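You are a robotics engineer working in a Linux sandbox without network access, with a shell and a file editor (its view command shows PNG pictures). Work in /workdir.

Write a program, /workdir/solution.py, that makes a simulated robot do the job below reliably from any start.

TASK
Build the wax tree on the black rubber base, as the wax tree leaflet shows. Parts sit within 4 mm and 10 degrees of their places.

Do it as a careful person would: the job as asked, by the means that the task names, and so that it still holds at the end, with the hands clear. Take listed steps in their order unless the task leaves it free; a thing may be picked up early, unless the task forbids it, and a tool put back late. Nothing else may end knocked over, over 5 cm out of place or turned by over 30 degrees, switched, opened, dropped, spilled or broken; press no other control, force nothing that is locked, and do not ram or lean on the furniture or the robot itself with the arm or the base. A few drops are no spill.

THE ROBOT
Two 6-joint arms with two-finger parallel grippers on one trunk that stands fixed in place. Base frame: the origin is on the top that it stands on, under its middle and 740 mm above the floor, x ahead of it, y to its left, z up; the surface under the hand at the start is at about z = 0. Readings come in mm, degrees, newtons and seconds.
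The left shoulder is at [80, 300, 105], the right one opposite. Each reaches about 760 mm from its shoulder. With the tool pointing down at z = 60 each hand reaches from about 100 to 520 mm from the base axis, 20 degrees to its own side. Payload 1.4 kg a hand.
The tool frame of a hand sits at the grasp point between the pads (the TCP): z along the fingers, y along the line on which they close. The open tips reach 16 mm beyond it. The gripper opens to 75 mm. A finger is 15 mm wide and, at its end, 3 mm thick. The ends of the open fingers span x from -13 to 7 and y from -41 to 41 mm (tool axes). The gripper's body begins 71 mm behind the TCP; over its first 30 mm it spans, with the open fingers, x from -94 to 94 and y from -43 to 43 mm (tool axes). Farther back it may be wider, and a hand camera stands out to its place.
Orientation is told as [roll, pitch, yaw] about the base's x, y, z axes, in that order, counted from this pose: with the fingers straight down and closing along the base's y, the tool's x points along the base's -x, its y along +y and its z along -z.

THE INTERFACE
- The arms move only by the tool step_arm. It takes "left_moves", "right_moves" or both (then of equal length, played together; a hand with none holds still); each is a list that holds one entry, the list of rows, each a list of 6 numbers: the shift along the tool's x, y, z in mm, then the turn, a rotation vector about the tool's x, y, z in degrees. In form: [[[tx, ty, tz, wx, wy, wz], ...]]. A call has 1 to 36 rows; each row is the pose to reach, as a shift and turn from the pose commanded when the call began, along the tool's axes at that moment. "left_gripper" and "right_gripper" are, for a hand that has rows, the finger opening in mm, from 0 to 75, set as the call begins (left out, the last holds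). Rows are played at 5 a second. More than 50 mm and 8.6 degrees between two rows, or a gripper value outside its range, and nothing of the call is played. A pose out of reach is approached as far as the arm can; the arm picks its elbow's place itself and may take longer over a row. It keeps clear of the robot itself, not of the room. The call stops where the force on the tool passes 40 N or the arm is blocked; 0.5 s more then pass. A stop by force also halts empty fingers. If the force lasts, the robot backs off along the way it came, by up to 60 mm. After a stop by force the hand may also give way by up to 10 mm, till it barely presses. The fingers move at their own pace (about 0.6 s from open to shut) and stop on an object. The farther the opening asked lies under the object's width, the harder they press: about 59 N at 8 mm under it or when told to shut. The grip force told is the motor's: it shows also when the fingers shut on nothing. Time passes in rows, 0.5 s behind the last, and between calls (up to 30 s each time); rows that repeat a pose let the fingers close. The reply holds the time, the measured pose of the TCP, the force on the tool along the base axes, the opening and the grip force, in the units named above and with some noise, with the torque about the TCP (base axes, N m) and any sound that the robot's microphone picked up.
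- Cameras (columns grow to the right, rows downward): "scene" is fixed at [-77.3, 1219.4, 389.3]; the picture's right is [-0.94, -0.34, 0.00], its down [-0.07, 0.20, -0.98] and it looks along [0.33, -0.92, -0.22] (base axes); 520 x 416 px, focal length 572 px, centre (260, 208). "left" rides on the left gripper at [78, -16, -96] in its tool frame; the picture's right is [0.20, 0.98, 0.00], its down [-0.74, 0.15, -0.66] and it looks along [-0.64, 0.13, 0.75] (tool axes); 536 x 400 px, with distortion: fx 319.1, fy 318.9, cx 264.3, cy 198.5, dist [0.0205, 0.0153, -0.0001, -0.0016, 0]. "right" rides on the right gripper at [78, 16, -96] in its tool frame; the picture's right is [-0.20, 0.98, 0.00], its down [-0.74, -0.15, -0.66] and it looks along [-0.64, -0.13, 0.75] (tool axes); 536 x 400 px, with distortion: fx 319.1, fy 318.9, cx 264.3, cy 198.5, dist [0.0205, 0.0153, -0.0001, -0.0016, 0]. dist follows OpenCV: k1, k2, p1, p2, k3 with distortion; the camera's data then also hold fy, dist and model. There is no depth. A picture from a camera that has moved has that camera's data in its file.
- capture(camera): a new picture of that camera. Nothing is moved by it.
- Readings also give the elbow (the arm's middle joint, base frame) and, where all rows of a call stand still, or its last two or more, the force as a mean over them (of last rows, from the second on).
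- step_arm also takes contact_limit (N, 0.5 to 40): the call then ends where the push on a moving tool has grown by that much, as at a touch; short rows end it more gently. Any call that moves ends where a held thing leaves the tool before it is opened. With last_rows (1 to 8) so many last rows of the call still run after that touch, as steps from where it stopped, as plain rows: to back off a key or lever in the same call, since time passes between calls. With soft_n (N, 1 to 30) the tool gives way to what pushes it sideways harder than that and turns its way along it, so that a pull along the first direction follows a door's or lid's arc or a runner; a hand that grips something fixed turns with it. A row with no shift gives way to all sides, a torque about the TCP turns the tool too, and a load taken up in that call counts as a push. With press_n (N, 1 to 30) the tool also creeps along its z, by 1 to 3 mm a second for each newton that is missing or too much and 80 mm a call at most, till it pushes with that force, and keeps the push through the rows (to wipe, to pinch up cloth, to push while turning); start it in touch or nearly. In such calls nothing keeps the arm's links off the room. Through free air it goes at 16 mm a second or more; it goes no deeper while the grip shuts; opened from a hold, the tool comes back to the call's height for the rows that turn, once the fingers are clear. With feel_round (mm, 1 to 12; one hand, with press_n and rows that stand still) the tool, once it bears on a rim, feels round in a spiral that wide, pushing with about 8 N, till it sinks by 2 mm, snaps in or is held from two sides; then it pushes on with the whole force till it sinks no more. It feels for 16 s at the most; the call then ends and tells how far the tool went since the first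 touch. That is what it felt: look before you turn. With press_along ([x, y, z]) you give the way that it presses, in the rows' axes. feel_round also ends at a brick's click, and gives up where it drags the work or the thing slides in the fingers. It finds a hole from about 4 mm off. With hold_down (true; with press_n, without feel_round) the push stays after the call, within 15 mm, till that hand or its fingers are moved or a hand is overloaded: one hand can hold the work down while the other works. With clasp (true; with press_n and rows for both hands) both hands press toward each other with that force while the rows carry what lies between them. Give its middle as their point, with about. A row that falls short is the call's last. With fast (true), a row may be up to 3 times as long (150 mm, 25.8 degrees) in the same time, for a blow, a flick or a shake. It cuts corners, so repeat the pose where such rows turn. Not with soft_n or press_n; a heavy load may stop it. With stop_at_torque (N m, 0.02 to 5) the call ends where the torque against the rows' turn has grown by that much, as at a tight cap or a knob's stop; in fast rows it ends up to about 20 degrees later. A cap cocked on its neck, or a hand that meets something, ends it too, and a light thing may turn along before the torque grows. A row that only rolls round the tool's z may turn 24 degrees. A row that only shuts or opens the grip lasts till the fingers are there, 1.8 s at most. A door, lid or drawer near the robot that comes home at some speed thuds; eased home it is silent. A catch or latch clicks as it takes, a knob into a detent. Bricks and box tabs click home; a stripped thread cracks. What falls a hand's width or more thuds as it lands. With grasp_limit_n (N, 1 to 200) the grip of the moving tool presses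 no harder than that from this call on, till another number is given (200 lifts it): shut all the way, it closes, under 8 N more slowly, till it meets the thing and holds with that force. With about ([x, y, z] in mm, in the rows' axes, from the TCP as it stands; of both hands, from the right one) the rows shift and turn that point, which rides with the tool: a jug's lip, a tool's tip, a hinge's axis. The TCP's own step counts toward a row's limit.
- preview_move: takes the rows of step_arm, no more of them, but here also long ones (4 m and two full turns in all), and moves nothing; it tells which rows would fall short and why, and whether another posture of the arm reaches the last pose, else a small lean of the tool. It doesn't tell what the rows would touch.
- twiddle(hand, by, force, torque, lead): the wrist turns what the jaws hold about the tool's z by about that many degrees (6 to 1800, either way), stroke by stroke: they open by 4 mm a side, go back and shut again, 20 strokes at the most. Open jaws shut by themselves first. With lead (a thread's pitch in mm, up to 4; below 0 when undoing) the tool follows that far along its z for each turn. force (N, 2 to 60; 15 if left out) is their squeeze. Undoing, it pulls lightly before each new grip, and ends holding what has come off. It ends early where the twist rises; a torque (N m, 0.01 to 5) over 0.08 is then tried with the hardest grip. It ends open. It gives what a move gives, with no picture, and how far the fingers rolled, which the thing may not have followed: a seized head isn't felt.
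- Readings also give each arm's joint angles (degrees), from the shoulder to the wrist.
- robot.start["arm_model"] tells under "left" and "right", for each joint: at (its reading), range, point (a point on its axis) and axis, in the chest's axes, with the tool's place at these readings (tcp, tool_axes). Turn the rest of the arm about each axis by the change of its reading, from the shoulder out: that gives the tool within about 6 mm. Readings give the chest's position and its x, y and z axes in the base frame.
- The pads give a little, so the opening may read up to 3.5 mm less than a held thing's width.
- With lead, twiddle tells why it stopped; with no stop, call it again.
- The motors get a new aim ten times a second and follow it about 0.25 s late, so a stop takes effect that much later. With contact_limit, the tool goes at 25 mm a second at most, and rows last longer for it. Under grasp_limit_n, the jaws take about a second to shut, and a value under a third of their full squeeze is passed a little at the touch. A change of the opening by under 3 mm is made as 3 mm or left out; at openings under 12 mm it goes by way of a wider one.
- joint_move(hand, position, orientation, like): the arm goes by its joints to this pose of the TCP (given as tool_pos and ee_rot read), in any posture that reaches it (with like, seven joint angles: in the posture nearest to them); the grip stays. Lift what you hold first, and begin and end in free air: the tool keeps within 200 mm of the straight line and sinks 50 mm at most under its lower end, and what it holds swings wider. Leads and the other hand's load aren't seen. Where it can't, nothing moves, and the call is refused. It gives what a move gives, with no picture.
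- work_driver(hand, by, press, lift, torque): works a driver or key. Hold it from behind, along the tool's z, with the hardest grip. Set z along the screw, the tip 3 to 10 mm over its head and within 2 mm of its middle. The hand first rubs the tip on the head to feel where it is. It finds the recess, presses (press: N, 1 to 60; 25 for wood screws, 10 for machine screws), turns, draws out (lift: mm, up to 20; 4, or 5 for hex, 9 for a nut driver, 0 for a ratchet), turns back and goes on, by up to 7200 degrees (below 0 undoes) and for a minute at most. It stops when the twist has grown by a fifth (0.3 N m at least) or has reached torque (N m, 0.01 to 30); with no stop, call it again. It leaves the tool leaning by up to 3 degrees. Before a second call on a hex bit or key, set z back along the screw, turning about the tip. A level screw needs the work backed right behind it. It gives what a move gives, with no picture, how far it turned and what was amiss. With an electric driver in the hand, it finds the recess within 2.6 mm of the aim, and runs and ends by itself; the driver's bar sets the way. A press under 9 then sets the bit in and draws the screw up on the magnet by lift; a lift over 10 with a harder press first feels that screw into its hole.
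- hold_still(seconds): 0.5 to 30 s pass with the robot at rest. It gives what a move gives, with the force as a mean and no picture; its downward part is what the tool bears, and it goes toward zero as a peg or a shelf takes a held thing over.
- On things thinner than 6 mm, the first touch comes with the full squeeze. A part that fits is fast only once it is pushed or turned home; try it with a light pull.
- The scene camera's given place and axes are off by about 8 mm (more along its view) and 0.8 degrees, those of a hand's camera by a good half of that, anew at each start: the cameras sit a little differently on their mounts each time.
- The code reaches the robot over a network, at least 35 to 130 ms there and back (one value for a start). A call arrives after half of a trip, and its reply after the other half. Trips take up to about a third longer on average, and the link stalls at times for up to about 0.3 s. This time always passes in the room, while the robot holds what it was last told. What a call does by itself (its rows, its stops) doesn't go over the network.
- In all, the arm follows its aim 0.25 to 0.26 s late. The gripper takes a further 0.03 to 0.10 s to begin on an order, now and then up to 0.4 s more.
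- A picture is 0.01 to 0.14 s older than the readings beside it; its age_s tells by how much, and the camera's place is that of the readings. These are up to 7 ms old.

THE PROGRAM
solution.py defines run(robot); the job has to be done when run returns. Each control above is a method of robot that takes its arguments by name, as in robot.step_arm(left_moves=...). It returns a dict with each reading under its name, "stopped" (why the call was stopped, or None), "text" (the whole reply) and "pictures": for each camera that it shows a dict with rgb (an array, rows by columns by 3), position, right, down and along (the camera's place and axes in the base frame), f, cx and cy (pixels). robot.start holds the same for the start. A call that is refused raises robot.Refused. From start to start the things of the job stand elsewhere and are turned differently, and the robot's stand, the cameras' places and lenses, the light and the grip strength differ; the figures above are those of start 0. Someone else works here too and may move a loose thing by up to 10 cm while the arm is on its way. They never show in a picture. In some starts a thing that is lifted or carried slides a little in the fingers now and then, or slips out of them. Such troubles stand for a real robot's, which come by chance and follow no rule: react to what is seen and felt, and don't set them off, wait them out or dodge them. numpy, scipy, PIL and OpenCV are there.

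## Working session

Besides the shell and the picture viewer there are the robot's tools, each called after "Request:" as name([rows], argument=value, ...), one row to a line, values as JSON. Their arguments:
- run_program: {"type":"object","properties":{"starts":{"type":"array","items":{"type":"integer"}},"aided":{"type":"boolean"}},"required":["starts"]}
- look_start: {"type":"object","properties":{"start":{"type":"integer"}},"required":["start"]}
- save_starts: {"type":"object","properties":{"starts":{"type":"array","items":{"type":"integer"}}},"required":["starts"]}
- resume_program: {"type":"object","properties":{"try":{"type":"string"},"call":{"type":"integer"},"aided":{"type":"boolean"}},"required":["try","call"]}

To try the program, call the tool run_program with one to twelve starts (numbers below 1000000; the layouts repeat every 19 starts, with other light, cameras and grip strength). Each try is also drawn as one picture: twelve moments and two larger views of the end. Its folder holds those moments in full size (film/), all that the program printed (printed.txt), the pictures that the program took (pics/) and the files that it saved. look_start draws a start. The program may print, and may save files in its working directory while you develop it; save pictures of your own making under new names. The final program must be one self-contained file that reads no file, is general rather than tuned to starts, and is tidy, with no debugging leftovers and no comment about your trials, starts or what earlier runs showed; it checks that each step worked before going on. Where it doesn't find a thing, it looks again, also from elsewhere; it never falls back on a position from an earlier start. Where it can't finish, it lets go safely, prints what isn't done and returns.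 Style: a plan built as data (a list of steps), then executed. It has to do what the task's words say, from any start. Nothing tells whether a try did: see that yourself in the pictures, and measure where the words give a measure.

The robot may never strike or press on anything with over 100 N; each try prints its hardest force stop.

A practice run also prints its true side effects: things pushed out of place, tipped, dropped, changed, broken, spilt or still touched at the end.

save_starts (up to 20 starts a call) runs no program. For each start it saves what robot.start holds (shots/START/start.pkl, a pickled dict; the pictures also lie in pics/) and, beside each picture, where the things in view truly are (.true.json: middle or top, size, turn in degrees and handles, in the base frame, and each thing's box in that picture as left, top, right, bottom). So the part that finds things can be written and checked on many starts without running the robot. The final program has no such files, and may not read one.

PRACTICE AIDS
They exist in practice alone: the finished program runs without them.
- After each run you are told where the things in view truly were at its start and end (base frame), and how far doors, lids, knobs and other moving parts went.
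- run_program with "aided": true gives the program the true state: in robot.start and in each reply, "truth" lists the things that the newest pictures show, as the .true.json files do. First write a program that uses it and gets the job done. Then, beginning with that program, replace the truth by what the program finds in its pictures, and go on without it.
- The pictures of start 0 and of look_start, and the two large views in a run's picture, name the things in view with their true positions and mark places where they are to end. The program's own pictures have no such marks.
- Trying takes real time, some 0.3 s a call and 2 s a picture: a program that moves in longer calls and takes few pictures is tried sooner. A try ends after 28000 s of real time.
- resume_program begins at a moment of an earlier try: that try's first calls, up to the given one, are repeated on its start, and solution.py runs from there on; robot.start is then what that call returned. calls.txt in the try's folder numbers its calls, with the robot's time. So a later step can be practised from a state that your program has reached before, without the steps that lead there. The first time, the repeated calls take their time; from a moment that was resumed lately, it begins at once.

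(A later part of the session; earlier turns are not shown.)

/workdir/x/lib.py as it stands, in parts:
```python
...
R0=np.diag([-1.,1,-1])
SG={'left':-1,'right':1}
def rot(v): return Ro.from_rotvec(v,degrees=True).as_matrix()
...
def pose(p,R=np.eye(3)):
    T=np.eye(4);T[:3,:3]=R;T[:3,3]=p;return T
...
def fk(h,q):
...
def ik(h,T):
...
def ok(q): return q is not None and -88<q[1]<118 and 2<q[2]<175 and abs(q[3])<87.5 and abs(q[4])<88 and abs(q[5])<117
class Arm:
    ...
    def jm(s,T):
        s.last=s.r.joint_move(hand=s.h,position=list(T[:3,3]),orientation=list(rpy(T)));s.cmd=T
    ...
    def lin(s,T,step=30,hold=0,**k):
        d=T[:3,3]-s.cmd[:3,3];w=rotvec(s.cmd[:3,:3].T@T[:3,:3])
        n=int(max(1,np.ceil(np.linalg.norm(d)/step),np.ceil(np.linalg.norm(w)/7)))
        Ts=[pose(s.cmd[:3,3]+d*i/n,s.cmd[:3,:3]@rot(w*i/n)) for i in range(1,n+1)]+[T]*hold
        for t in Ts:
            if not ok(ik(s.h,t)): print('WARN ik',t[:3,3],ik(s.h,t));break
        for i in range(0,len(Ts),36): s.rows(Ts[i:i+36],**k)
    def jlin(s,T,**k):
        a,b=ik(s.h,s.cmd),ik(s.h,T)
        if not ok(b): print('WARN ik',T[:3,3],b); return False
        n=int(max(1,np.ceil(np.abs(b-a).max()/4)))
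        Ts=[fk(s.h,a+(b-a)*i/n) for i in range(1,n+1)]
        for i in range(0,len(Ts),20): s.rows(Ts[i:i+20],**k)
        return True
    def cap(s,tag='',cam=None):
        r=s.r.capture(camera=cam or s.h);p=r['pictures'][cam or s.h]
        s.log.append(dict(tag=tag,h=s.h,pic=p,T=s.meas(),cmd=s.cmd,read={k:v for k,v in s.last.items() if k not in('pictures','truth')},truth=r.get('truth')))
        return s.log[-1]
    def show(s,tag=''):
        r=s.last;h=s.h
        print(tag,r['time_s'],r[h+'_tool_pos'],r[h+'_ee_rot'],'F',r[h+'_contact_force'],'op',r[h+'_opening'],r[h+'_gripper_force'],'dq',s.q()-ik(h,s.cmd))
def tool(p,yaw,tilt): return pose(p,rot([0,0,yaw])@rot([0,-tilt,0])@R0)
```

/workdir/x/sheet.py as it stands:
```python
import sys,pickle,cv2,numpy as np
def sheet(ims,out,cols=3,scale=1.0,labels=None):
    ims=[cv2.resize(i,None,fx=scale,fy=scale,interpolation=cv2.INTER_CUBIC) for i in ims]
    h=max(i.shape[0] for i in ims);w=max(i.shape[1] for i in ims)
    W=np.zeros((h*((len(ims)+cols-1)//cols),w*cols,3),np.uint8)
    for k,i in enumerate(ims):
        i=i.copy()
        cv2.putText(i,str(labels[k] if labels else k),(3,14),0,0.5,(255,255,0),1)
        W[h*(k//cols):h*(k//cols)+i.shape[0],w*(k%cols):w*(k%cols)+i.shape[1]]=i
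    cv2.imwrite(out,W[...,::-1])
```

View /workdir/v/a.png

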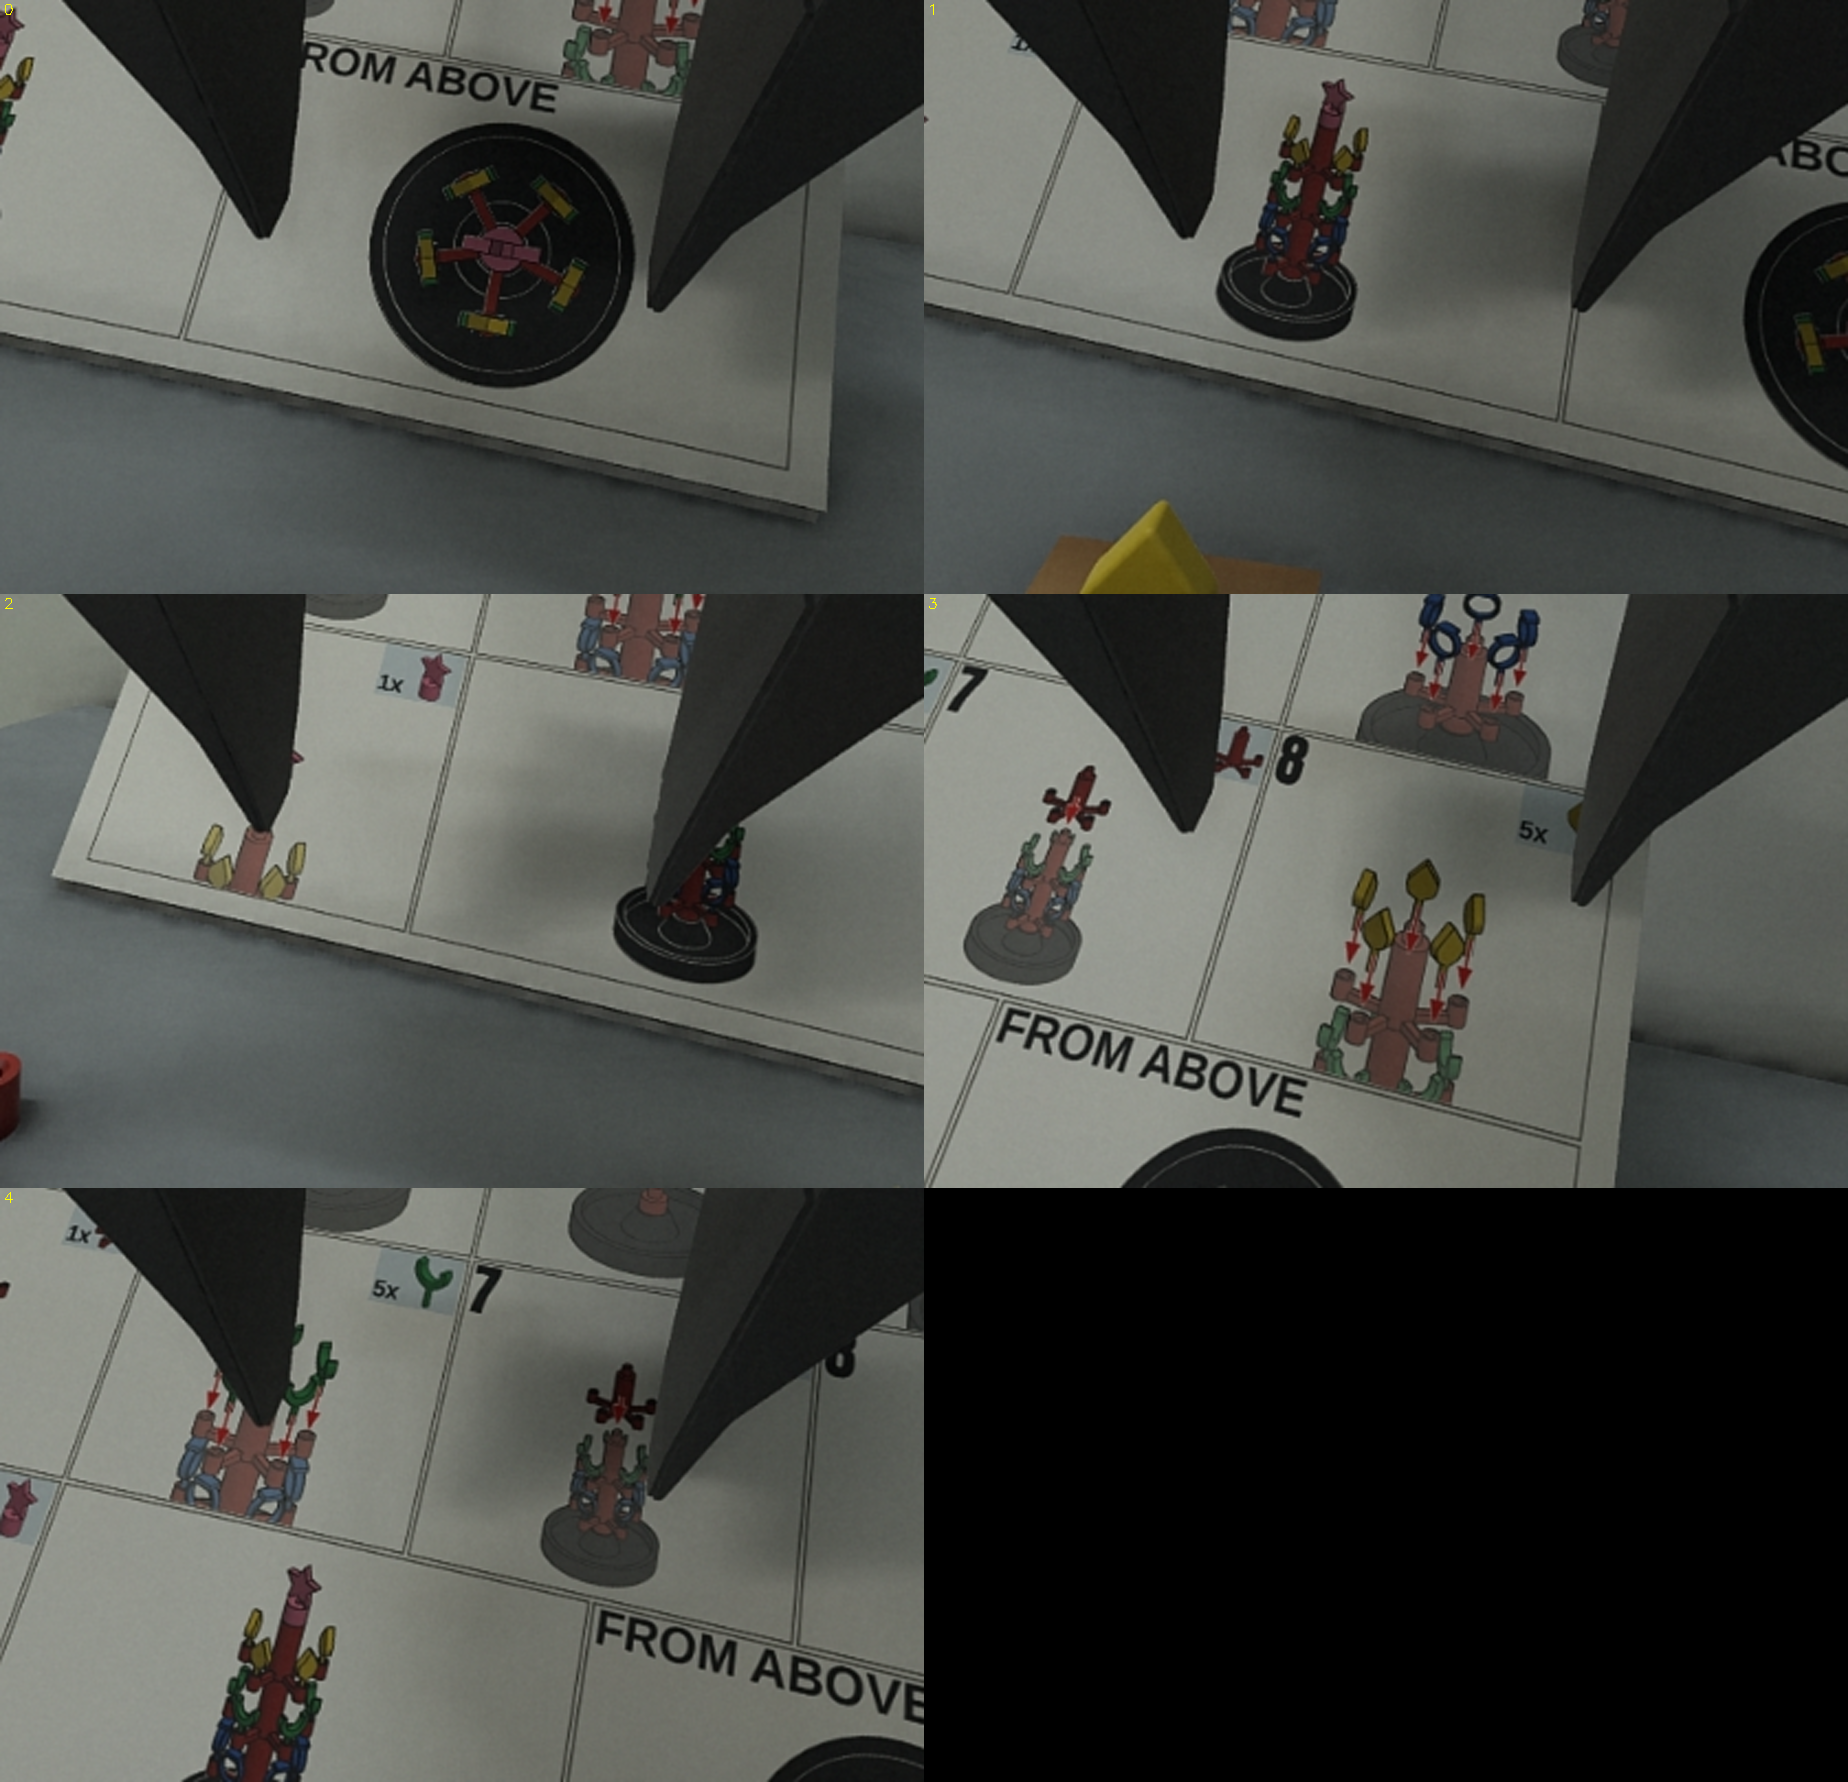

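View /workdir/v/b.png

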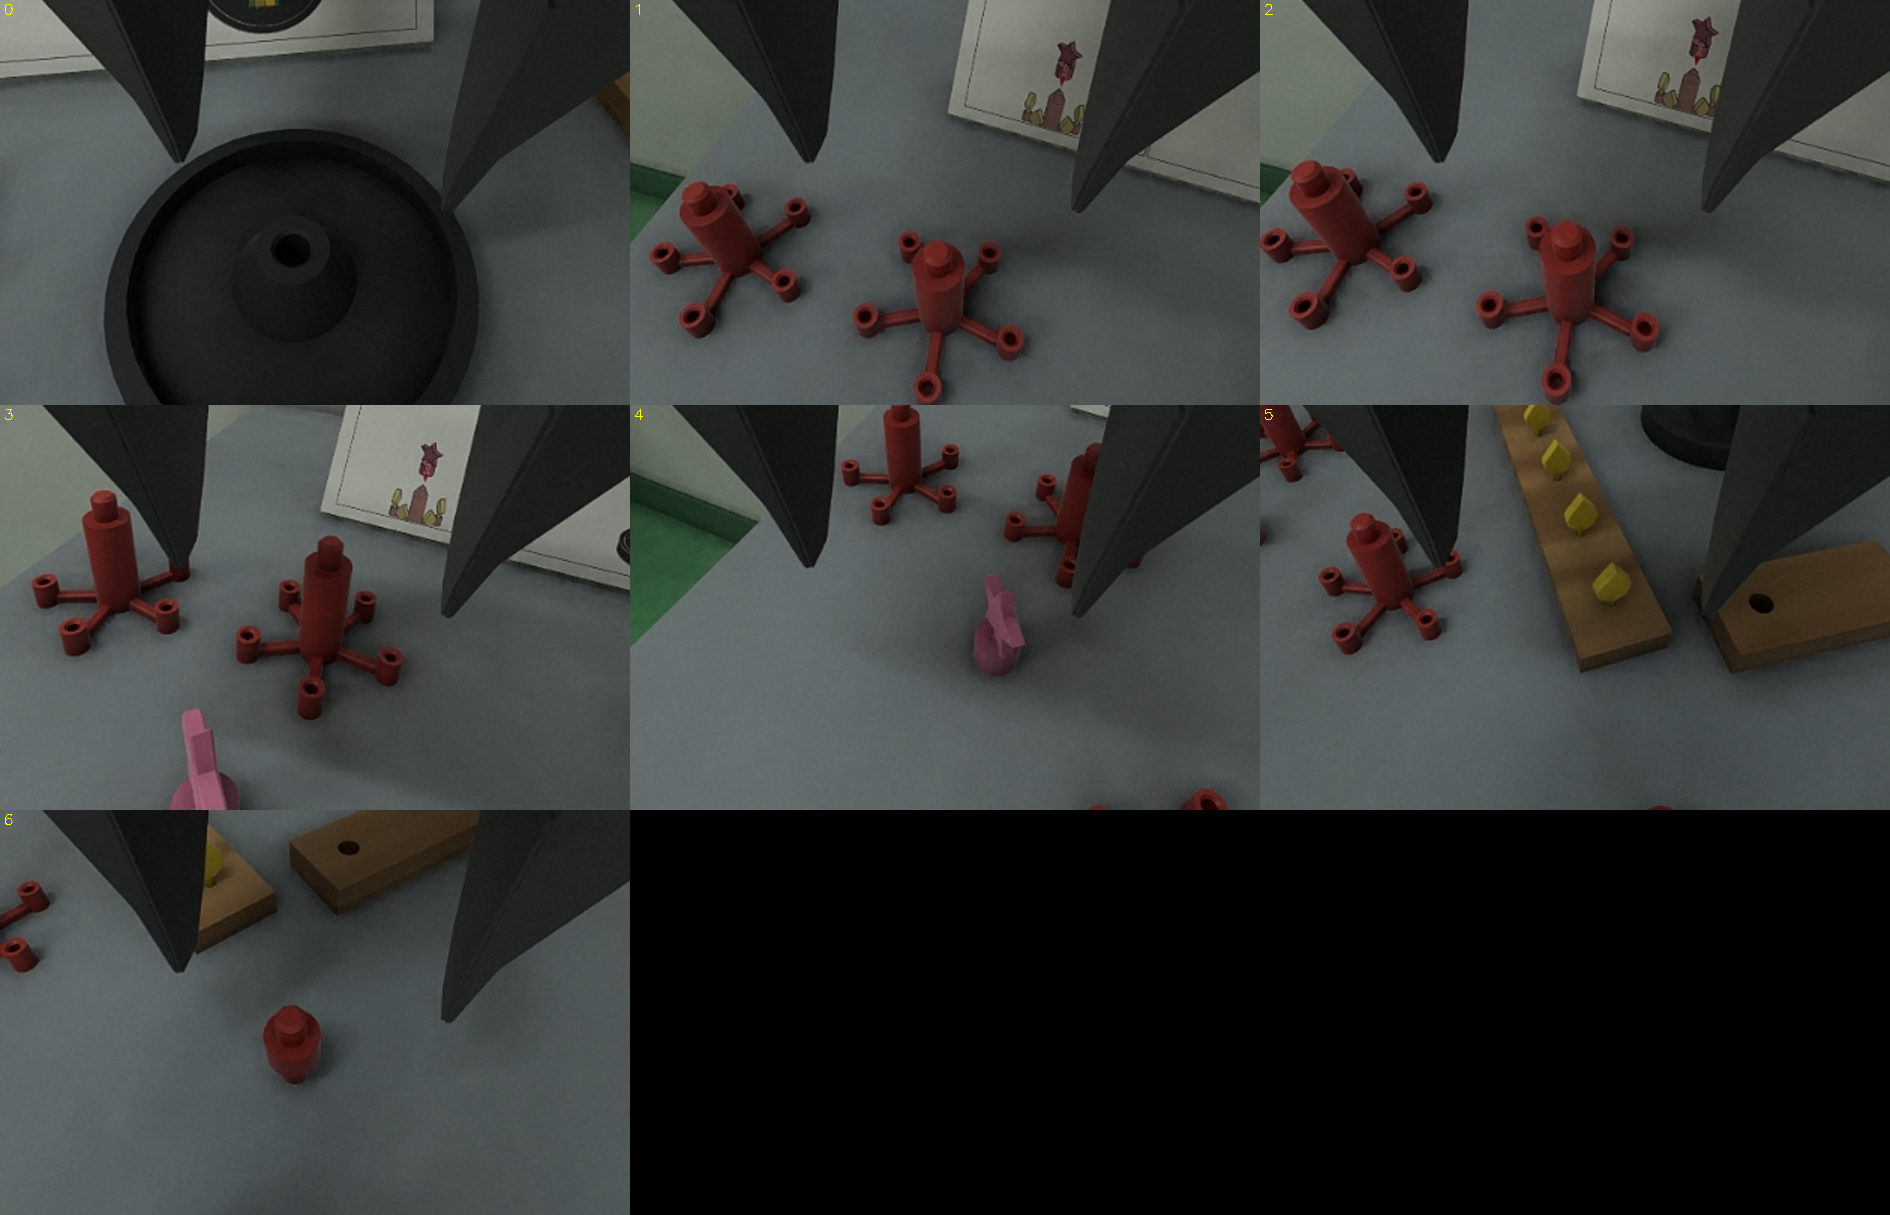

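```bash
cd /workdir; cat >> x/lib.py <<'E'
def camT(h):
    s=SG[h]
    r=np.array([-0.203*s,0.979,0]);a=np.array([-0.643,-0.133*s,0.754]);a/=np.linalg.norm(a);r-=a*(r@a);r/=np.linalg.norm(r)
    return pose([78.6,15.4*s,-96.05],np.c_[r,np.cross(a,r),a])
E
cat > solution.py <<'E'
import sys; sys.path.insert(0,'/workdir/x')
from lib import *
import time
def run(robot):
    log=[];rng=np.random.default_rng(0)
    tg={'left':[[419,335,25],[281,267,25],[416,433,25],[318,358,25],[147,178,20],[244,166,28],[336,171,28],[385,41,15],[430,176,28]],
        'right':[[292,-172,28],[297,-122,25],[384,-181,28],[389,-132,25],[385,41,15]]}
    for h in('left','right'):
        A=Arm(robot,h,log)
        home=tool([330,-300*SG[h],150],0,10)
        A.jm(home)
        for t in tg[h]:
            n=0
            for it in range(5000):
                az=np.degrees(np.arctan2(t[1]+300*SG[h],t[0]-60))
                R=rot([0,0,az])@rot([rng.uniform(-25,25),-rng.uniform(-10,45),0])@rot([0,0,rng.uniform(-100,100)*(n>0)])@R0
                C=pose([0,0,0],R)@camT(h)
                p=np.array(t)-(C@[0,-rng.uniform(0.1,0.42)*(d:=rng.uniform(100,190)),d,1])[:3]
                T=pose(p,R)
                pts=(T@np.array([[0,45,18,1],[0,-45,18,1],[96,45,-71,1],[96,-45,-71,1],[-96,45,-71,1],[-96,-45,-71,1]]).T).T
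                if not ok(ik(h,T)) or pts[:,2].min()<78 or (pts[:,0]-0.5*pts[:,2]).max()>460 or pts[:,1].min()<-330 or np.hypot(pts[:,0]-60,pts[:,1]+300*SG[h]).min()<110: continue
                up=lambda T:pose(T[:3,3]+[0,0,15],T[:3,:3])
                t0=time.time();A.jlin(T);A.last=robot.hold_still(seconds=0.5);t1=time.time();A.cap();A.show('%.1f %.1f'%(t1-t0,time.time()-t1));n+=1
                if n==(5 if h=='left' else 7):break
        if h=='left':
            T=tool([385,335,90],0,10);A.jlin(T);q=ik(h,T)
            for j in range(6):
                for d in (3,0,-3,0):
                    A.jlin(fk(h,q+np.eye(6)[j]*d*(0.7 if j in(1,2) else 1)));A.last=robot.hold_still(seconds=0.5);A.cap(f'j{j}');A.show(f'j{j}')
        A.jlin(home)
    pickle.dump(log,open('log.pkl','wb'))
    print('\n'*60+' '*3000)
E
```

```text
(no output)
```

Request:
run_program(starts=[0,19], aided=true)

```text
start 0: the program ran to its end; ended at 444 s after 321 calls; force stops 0; side effects: none; picture: runs/005_start0/film.png
truly, at the start (base frame, mm): rubber sprue base middle [385.0, 41.0, 13.0], turned 142.0 degrees; wax sprue button middle [147.0, 178.0, 21.0], turned -57.0 degrees; wax runner wheel middle [281.0, 267.0, 29.0], turned -57.0 degrees; wax ring pattern middle [292.0, -172.0, 24.0], turned -96.0 degrees; wax ring pattern middle [338.0, -177.0, 24.0], turned -96.0 degrees; wax ring pattern middle [384.0, -181.0, 24.0], turned -96.0 degrees; wax ring pattern middle [430.0, -186.0, 24.0], turned -96.0 degrees; wax ring pattern middle [475.0, -190.0, 24.0], turned -96.0 degrees; wax runner wheel middle [416.0, 433.0, 29.0], turned -86.0 degrees; wax crescent pattern middle [297.0, -122.0, 20.0], turned -96.0 degrees; wax crescent pattern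 middle [343.0, -127.0, 20.0], turned -96.0 degrees; wax crescent pattern middle [389.0, -132.0, 20.0], turned -96.0 degrees; wax crescent pattern middle [435.0, -136.0, 20.0], turned -96.0 degrees; wax crescent pattern middle [480.0, -141.0, 20.0], turned -96.0 degrees; wax runner wheel middle [419.0, 335.0, 29.0], turned -81.0 degrees; wax drop pattern middle [244.0, 166.0, 24.0], turned -87.0 degrees
truly, at the end (base frame, mm): rubber sprue base middle [385.0, 41.0, 13.0], turned 142.0 degrees; wax sprue button middle [147.0, 178.0, 21.0], turned -57.0 degrees; wax runner wheel middle [281.0, 267.0, 29.0], turned -57.0 degrees; wax ring pattern middle [292.0, -172.0, 24.0], turned -96.0 degrees; wax ring pattern middle [338.0, -177.0, 24.0], turned -96.0 degrees; wax ring pattern middle [384.0, -181.0, 24.0], turned -96.0 degrees; wax ring pattern middle [430.0, -186.0, 24.0], turned -96.0 degrees; wax ring pattern middle [475.0, -190.0, 24.0], turned -96.0 degrees; wax runner wheel middle [416.0, 433.0, 29.0], turned -86.0 degrees; wax crescent pattern middle [297.0, -122.0, 20.0], turned -96.0 degrees; wax crescent pattern middle [343.0, -127.0, 20.0], turned -96.0 degrees; wax crescent pattern middle [389.0, -132.0, 20.0], turned -96.0 degrees; wax crescent pattern middle [435.0, -136.0, 20.0], turned -96.0 degrees; wax crescent pattern middle [480.0, -141.0, 20.0], turned -96.0 degrees; wax runner wheel middle [415.0, 257.0, 29.0], turned -69.0 degrees; wax drop pattern middle [244.0, 166.0, 24.0], turned -87.0 degrees

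start 19: the program ran to its end; ended at 435 s after 321 calls; force stops 0; side effects: none; picture: runs/005_start19/film.png
truly, at the start (base frame, mm): rubber sprue base middle [385.0, 41.0, 13.0], turned 142.0 degrees; wax sprue button middle [147.0, 178.0, 21.0], turned -57.0 degrees; wax runner wheel middle [281.0, 267.0, 29.0], turned -57.0 degrees; wax ring pattern middle [292.0, -172.0, 24.0], turned -96.0 degrees; wax ring pattern middle [338.0, -177.0, 24.0], turned -96.0 degrees; wax ring pattern middle [384.0, -181.0, 24.0], turned -96.0 degrees; wax ring pattern middle [430.0, -186.0, 24.0], turned -96.0 degrees; wax ring pattern middle [475.0, -190.0, 24.0], turned -96.0 degrees; wax runner wheel middle [416.0, 433.0, 29.0], turned -86.0 degrees; wax crescent pattern middle [297.0, -122.0, 20.0], turned -96.0 degrees; wax crescent pattern middle [343.0, -127.0, 20.0], turned -96.0 degrees; wax crescent pattern middle [389.0, -132.0, 20.0], turned -96.0 degrees; wax crescent pattern middle [435.0, -136.0, 20.0], turned -96.0 degrees; wax crescent pattern middle [480.0, -141.0, 20.0], turned -96.0 degrees; wax runner wheel middle [419.0, 335.0, 29.0], turned -81.0 degrees; wax drop pattern middle [244.0, 166.0, 24.0], turned -87.0 degrees
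truly, at the end (base frame, mm): rubber sprue base middle [385.0, 41.0, 13.0], turned 142.0 degrees; wax sprue button middle [147.0, 178.0, 21.0], turned -57.0 degrees; wax runner wheel middle [281.0, 267.0, 29.0], turned -57.0 degrees; wax ring pattern middle [292.0, -172.0, 24.0], turned -96.0 degrees; wax ring pattern middle [338.0, -177.0, 24.0], turned -96.0 degrees; wax ring pattern middle [384.0, -181.0, 24.0], turned -96.0 degrees; wax ring pattern middle [430.0, -186.0, 24.0], turned -96.0 degrees; wax ring pattern middle [475.0, -190.0, 24.0], turned -96.0 degrees; wax runner wheel middle [416.0, 433.0, 29.0], turned -86.0 degrees; wax crescent pattern middle [297.0, -122.0, 20.0], turned -96.0 degrees; wax crescent pattern middle [343.0, -127.0, 20.0], turned -96.0 degrees; wax crescent pattern middle [389.0, -132.0, 20.0], turned -96.0 degrees; wax crescent pattern middle [435.0, -136.0, 20.0], turned -96.0 degrees; wax crescent pattern middle [480.0, -141.0, 20.0], turned -96.0 degrees; wax runner wheel middle [419.0, 335.0, 29.0], turned -81.0 degrees; wax drop pattern middle [244.0, 166.0, 24.0], turned -87.0 degrees
```

```bash
cd /workdir; sed -n '1,4p;46,69p' runs/005_start19/printed.txt; python3 -c "
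import sys;sys.path.insert(0,'x')
from sheet import *
L=pickle.load(open('runs/005_start19/log.pkl','rb'))
tg=[[419,335,25],[281,267,25],[416,433,25],[318,358,25],[147,178,20],[244,166,28],[336,171,28],[385,41,15],[430,176,28]]
tg=[t for t in tg for _ in range(5)]+[None]*24+[t for t in [[292,-172,28],[297,-122,25],[384,-181,28],[389,-132,25],[385,41,15]] for _ in range(7)]
ims=[];lb=[]
for i,(l,t) in enumerate(zip(L,tg)):
    if t is None or i<15 or t[2]==15 or i>90 or 30<i<45: continue
    p=l['pic'];d=np.array(t)-p['position'];u=p['cx']+p['f']*(d@p['right'])/(d@p['along']);v=p['cy']+p['f']*(d@p['down'])/(d@p['along'])
    ims.append(cv2.getRectSubPix(p['rgb'],(120,120),(u,v))[::-1,::-1]);lb.append(i)
sheet(ims,'v/a.png',8,2,lb)
S={}
for l in L:
    for t in l['truth']: S[t['name']]=t
for t in S.values(): print(t)
"
```

```text
1.4 0.5 3.7 [412.0, 344.4, 103.7] [-5.7, -12.3, 6.4] F [-2.5, 0.0, -0.3] op 74.9 0.1 dq [-0.38 -0.67  1.1   0.81  0.56 -0.47]
2.1 0.4 7.5 [387.6, 340.2, 93.3] [-1.9, -37.2, 1.4] F [1.8, -0.2, 0.9] op 74.9 0.1 dq [-0.23  1.   -0.86  0.94  0.65 -0.67]
3.5 0.6 12.5 [415.4, 323.2, 104.0] [0.4, -3.8, 66.9] F [-3.7, 0.6, -1.2] op 74.9 0.0 dq [ 0.4  -1.07  1.18 -0.74 -0.45  0.7 ]
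1.9 0.6 16.3 [388.7, 320.8, 97.6] [-7.5, -33.9, 47.0] F [1.2, 0.0, 1.1] op 74.9 0.1 dq [ 0.42  1.03 -0.93  0.96 -0.76 -0.87]
j1 214.8 [382.5, 332.8, 80.9] [-0.3, -8.7, -0.7] F [-1.0, -0.1, -1.0] op 74.9 0.0 dq [-0.28  0.89  1.   -0.56 -0.23  0.44]
j1 216.7 [382.5, 332.7, 91.4] [0.0, -10.7, -0.7] F [0.0, -0.6, -0.6] op 74.9 0.0 dq [-0.33  0.83  1.23 -0.65 -0.14  0.35]
j1 218.6 [382.5, 332.7, 91.1] [-0.1, -10.6, -0.8] F [-1.9, -0.1, -0.7] op 74.9 0.1 dq [-0.3  -1.16  1.16 -0.58 -0.25  0.49]
j2 220.5 [381.7, 332.8, 89.8] [-0.1, -10.3, -0.7] F [0.0, -0.1, 1.4] op 74.9 0.1 dq [-0.28 -1.02 -0.81 -0.55 -0.2   0.41]
j2 222.3 [382.3, 332.9, 89.5] [-0.1, -10.3, -0.8] F [-3.3, -0.7, -1.4] op 74.9 0.2 dq [-0.28 -0.88  1.19 -0.59 -0.22  0.51]
j2 224.2 [392.7, 334.0, 99.4] [0.2, -12.5, -0.8] F [-2.6, 0.1, -1.4] op 74.9 0.0 dq [-0.28 -0.87  1.06 -0.58 -0.16  0.45]
j2 226.1 [392.4, 334.0, 99.2] [0.1, -12.4, -0.7] F [0.0, -0.6, 0.8] op 74.9 0.0 dq [-0.23 -0.83 -1.05 -0.51 -0.24  0.41]
j3 228.0 [380.0, 332.4, 98.1] [-0.2, -9.5, -0.7] F [0.6, 1.0, 1.1] op 74.9 0.1 dq [-0.31 -0.83 -0.83 -0.82 -0.21  0.39]
j3 229.9 [385.2, 333.2, 98.0] [-0.1, -10.8, -0.7] F [0.0, 0.3, 0.9] op 74.9 0.0 dq [-0.24 -0.9  -0.73  0.85 -0.27  0.44]
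j3 231.8 [397.1, 334.4, 97.6] [0.3, -13.6, -0.8] F [1.0, 0.9, 0.5] op 74.9 0.2 dq [-0.28 -0.9  -0.55  0.85 -0.19  0.43]
j3 233.7 [392.0, 333.9, 96.9] [0.1, -12.4, -0.7] F [-0.2, 0.2, 1.7] op 74.9 0.0 dq [-0.24 -0.88 -0.47 -1.04 -0.24  0.4 ]
j4 236.0 [390.3, 341.0, 97.0] [2.6, -11.8, -0.7] F [-0.2, 0.3, 0.5] op 74.9 0.1 dq [-0.27 -0.78 -0.57 -0.71 -0.68  0.38]
j4 237.9 [390.6, 335.8, 96.9] [0.8, -12.0, -0.7] F [-0.1, -1.6, 0.9] op 74.9 0.0 dq [-0.26 -0.84 -0.52 -0.71  0.5   0.39]
j4 239.8 [391.5, 327.9, 96.9] [-1.9, -12.3, -0.7] F [0.9, 0.2, 0.5] op 74.9 0.0 dq [-0.28 -0.82 -0.53 -0.72  0.79  0.38]
j4 241.6 [390.8, 332.6, 96.8] [-0.2, -12.1, -0.7] F [0.7, 0.3, 0.2] op 74.9 0.0 dq [-0.31 -0.86 -0.48 -0.72 -0.49  0.34]
j5 243.5 [390.4, 334.0, 96.8] [0.2, -12.0, -2.3] F [-1.1, -0.6, 0.9] op 74.9 0.0 dq [-0.31 -0.87 -0.47 -0.63 -0.41 -1.09]
j5 245.4 [390.4, 333.2, 96.5] [-0.1, -12.0, -1.1] F [-0.1, -0.6, 0.7] op 74.9 0.1 dq [-0.27 -0.85 -0.43 -0.68 -0.47  0.77]
j5 247.2 [390.4, 330.9, 96.5] [-0.8, -12.0, 2.1] F [0.1, -0.7, 0.7] op 74.9 0.1 dq [-0.23 -0.87 -0.4  -0.71 -0.52  0.68]
j5 249.1 [390.4, 332.0, 96.6] [-0.4, -12.0, 0.4] F [0.8, -0.9, 0.8] op 74.9 0.0 dq [-0.29 -0.85 -0.44 -0.67 -0.46 -0.71]
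1.5 0.5 254.4 [320.1, -178.0, 117.5] [8.3, 6.3, 28.5] F [-2.2, -0.9, -2.6] op 74.9 0.1 dq [-0.19 -0.7   0.95 -0.72 -0.74  0.74]
2.1 0.6 258.7 [282.9, -201.6, 121.8] [-2.0, -25.1, 77.5] F [2.3, 0.2, 1.7] op 74.9 0.1 dq [ 0.35  0.89 -0.98  1.   -0.75  0.84]
1.8 0.6 262.2 [295.3, -160.0, 108.3] [-0.1, 10.3, 62.6] F [-2.9, -2.9, -1.2] op 74.9 0.1 dq [-0.36 -0.86  1.09 -0.76  0.68 -0.71]
3.4 0.5 268.9 [297.9, -149.3, 106.9] [-16.0, -5.6, -26.7] F [0.0, -0.2, -1.2] op 74.9 0.1 dq [ 0.41  0.99  1.22 -0.9   0.94 -1.01]
1.3 0.5 271.7 [283.2, -157.2, 103.2] [-6.9, -10.9, -19.1] F [1.2, 1.9, 0.7] op 74.9 0.1 dq [-0.55  0.96 -0.88  0.53  0.66  0.52]
{'name': 'rubber sprue base', 'centre': [385.0, 41.0, 13.0], 'size': [110.0, 110.0, 26.0], 'yaw': 142.0, 'tilt': 0, 'foot_top_z': [0.0, 26.0]}
{'name': 'wax sprue button', 'centre': [147.0, 178.0, 21.0], 'size': [19.0, 19.0, 41.0], 'yaw': -57.0, 'tilt': 0, 'foot_top_z': [0.0, 41.0]}
{'name': 'wax runner wheel', 'centre': [419.0, 335.0, 29.0], 'size': [68.0, 66.0, 57.0], 'yaw': -81.0, 'tilt': 0, 'foot_top_z': [0.0, 57.0]}
{'name': 'wax ring pattern', 'centre': [475.0, -190.0, 24.0], 'size': [21.0, 8.0, 38.0], 'yaw': -96.0, 'tilt': 0, 'foot_top_z': [5.0, 43.0]}
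{'name': 'wax crescent pattern', 'centre': [480.0, -141.0, 20.0], 'size': [22.0, 6.0, 30.0], 'yaw': -96.0, 'tilt': 0, 'foot_top_z': [5.0, 35.0]}
{'name': 'wax drop pattern', 'centre': [244.0, 166.0, 24.0], 'size': [17.0, 6.0, 37.0], 'yaw': -87.0, 'tilt': 0, 'foot_top_z': [5.0, 42.0]}
```

View /workdir/v/a.png

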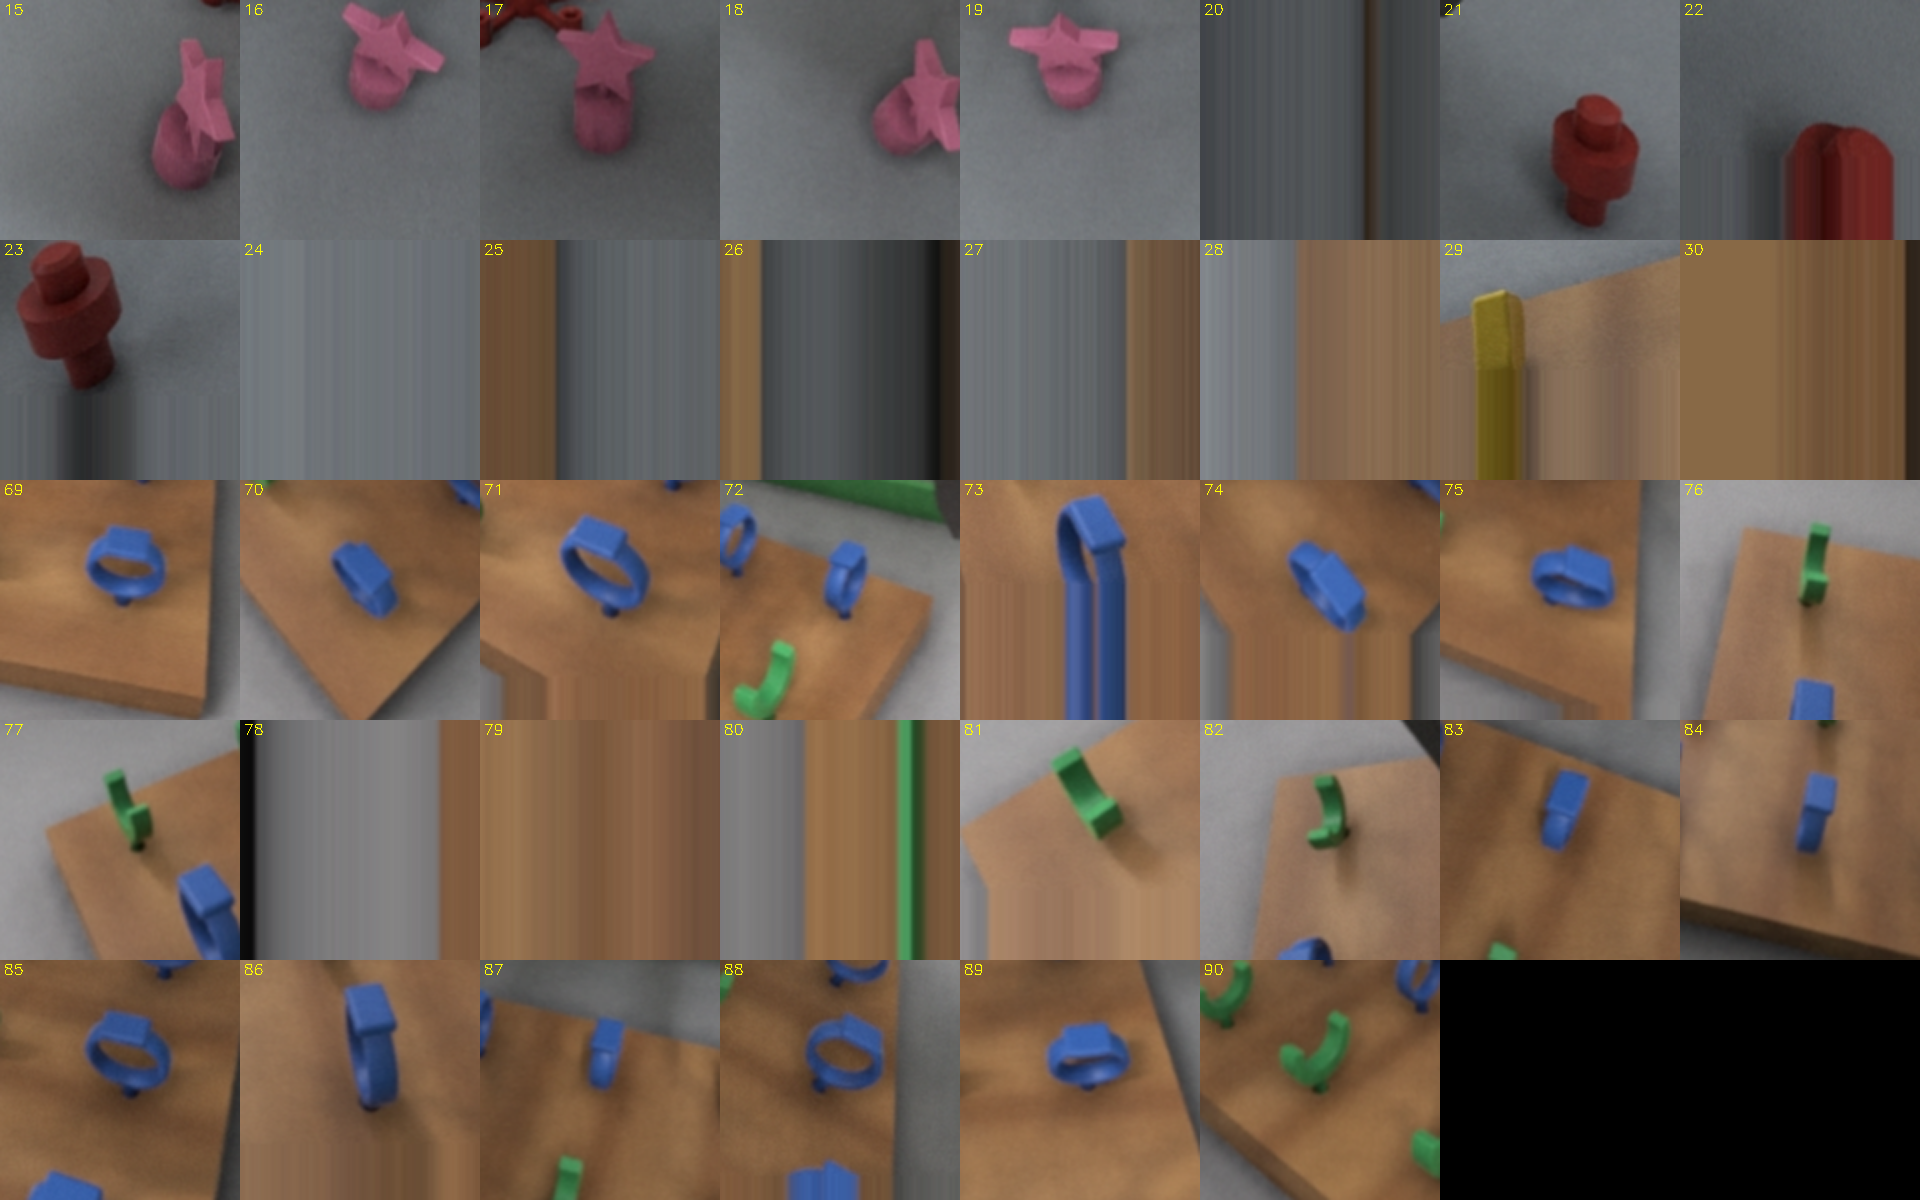

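```bash
cd /workdir; cat > solution.py <<'E'
import sys; sys.path.insert(0,'/workdir/x')
from lib import *
import time
def run(robot):
    log=[];rng=np.random.default_rng(0)
    tg={'left':[[416,433,25],[281,267,25],[325,358,28],[244,166,28],[385,41,15]],
        'right':[[292,-172,28],[297,-122,25]]}
    for h in('left','right'):
        A=Arm(robot,h,log)
        home=tool([330,-300*SG[h],150],0,10)
        A.jm(home)
        for t in tg[h]:
            n=0
            for it in range(30000):
                az=np.degrees(np.arctan2(t[1]+300*SG[h],t[0]-60))
                R=rot([0,0,az+rng.uniform(-70,70)])@rot([0,-rng.uniform(30,52),0])@R0
                C=pose([0,0,0],R)@camT(h)
                p=np.array(t)-(C@[0,-rng.uniform(0.1,0.3)*(d:=rng.uniform(70,105+it/200)),d,1])[:3]
                T=pose(p,R)
                pts=(T@np.array([[0,45,18,1],[0,-45,18,1],[100,45,-71,1],[100,-45,-71,1],[-96,45,-71,1],[-96,-45,-71,1]]).T).T
                if not ok(ik(h,T)) or pts[:,2].min()<(72 if t[1]>200 else 56) or (pts[:,0]-0.5*pts[:,2]).max()>470 or pts[:,1].min()<-330 or np.hypot(pts[:,0]-60,pts[:,1]+300*SG[h]).min()<110: continue
                up=lambda T:pose(T[:3,3]+[0,0,35],T[:3,:3])
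                A.jlin(up(T));A.lin(T);A.last=robot.hold_still(seconds=0.5);A.cap(t);n+=1;A.lin(up(T))
                if n==4:break
        A.jlin(home)
    pickle.dump(log,open('log.pkl','wb'))
    print('\n'*60+' '*3000)
E
```

```text
(no output)
```

Request:
run_program(starts=[19], aided=true)

```text
start 19: the program ran to its end; ended at 238 s after 156 calls; force stops 0; side effects: none; picture: runs/006_start19/film.png
truly, at the start (base frame, mm): rubber sprue base middle [385.0, 41.0, 13.0], turned 142.0 degrees; wax sprue button middle [147.0, 178.0, 21.0], turned -57.0 degrees; wax runner wheel middle [281.0, 267.0, 29.0], turned -57.0 degrees; wax ring pattern middle [292.0, -172.0, 24.0], turned -96.0 degrees; wax ring pattern middle [338.0, -177.0, 24.0], turned -96.0 degrees; wax ring pattern middle [384.0, -181.0, 24.0], turned -96.0 degrees; wax ring pattern middle [430.0, -186.0, 24.0], turned -96.0 degrees; wax ring pattern middle [475.0, -190.0, 24.0], turned -96.0 degrees; wax runner wheel middle [416.0, 433.0, 29.0], turned -86.0 degrees; wax crescent pattern middle [297.0, -122.0, 20.0], turned -96.0 degrees; wax crescent pattern middle [343.0, -127.0, 20.0], turned -96.0 degrees; wax crescent pattern middle [389.0, -132.0, 20.0], turned -96.0 degrees; wax crescent pattern middle [435.0, -136.0, 20.0], turned -96.0 degrees; wax crescent pattern middle [480.0, -141.0, 20.0], turned -96.0 degrees; wax runner wheel middle [419.0, 335.0, 29.0], turned -81.0 degrees; wax drop pattern middle [244.0, 166.0, 24.0], turned -87.0 degrees
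truly, at the end (base frame, mm): rubber sprue base middle [365.0, 21.0, 13.0], turned 141.0 degrees; wax sprue button middle [147.0, 178.0, 21.0], turned -57.0 degrees; wax runner wheel middle [281.0, 267.0, 29.0], turned -57.0 degrees; wax ring pattern middle [292.0, -172.0, 24.0], turned -96.0 degrees; wax ring pattern middle [338.0, -177.0, 24.0], turned -96.0 degrees; wax ring pattern middle [384.0, -181.0, 24.0], turned -96.0 degrees; wax ring pattern middle [430.0, -186.0, 24.0], turned -96.0 degrees; wax ring pattern middle [475.0, -190.0, 24.0], turned -96.0 degrees; wax runner wheel middle [416.0, 433.0, 29.0], turned -86.0 degrees; wax crescent pattern middle [297.0, -122.0, 20.0], turned -96.0 degrees; wax crescent pattern middle [343.0, -127.0, 20.0], turned -96.0 degrees; wax crescent pattern middle [389.0, -132.0, 20.0], turned -96.0 degrees; wax crescent pattern middle [435.0, -136.0, 20.0], turned -96.0 degrees; wax crescent pattern middle [480.0, -141.0, 20.0], turned -96.0 degrees; wax runner wheel middle [419.0, 335.0, 29.0], turned -81.0 degrees; wax drop pattern middle [244.0, 166.0, 24.0], turned -87.0 degrees
```

```bash
cd /workdir; python3 -c "
import sys;sys.path.insert(0,'x')
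from sheet import *
L=pickle.load(open('runs/006_start19/log.pkl','rb'))
ims=[];lb=[]
for i,l in enumerate(L):
    t=l['tag']
    p=l['pic'];d=np.array(t)-p['position'];u=p['cx']+p['f']*(d@p['right'])/(d@p['along']);v=p['cy']+p['f']*(d@p['down'])/(d@p['along'])
    s=220 if t[1]>200 and t[0]!=325 else 300 if t[2]==15 else 130
    im=cv2.getRectSubPix(p['rgb'],(s,s),(u,v))[::-1,::-1]
    ims.append(cv2.resize(cv2.convertScaleAbs(im,alpha=1.4),(320,320),interpolation=cv2.INTER_CUBIC));lb.append('%d d%d s%d'%(i,d@p['along'],s))
sheet(ims,'v/a.png',6,1,lb)
"
```

```text
(no output)
```

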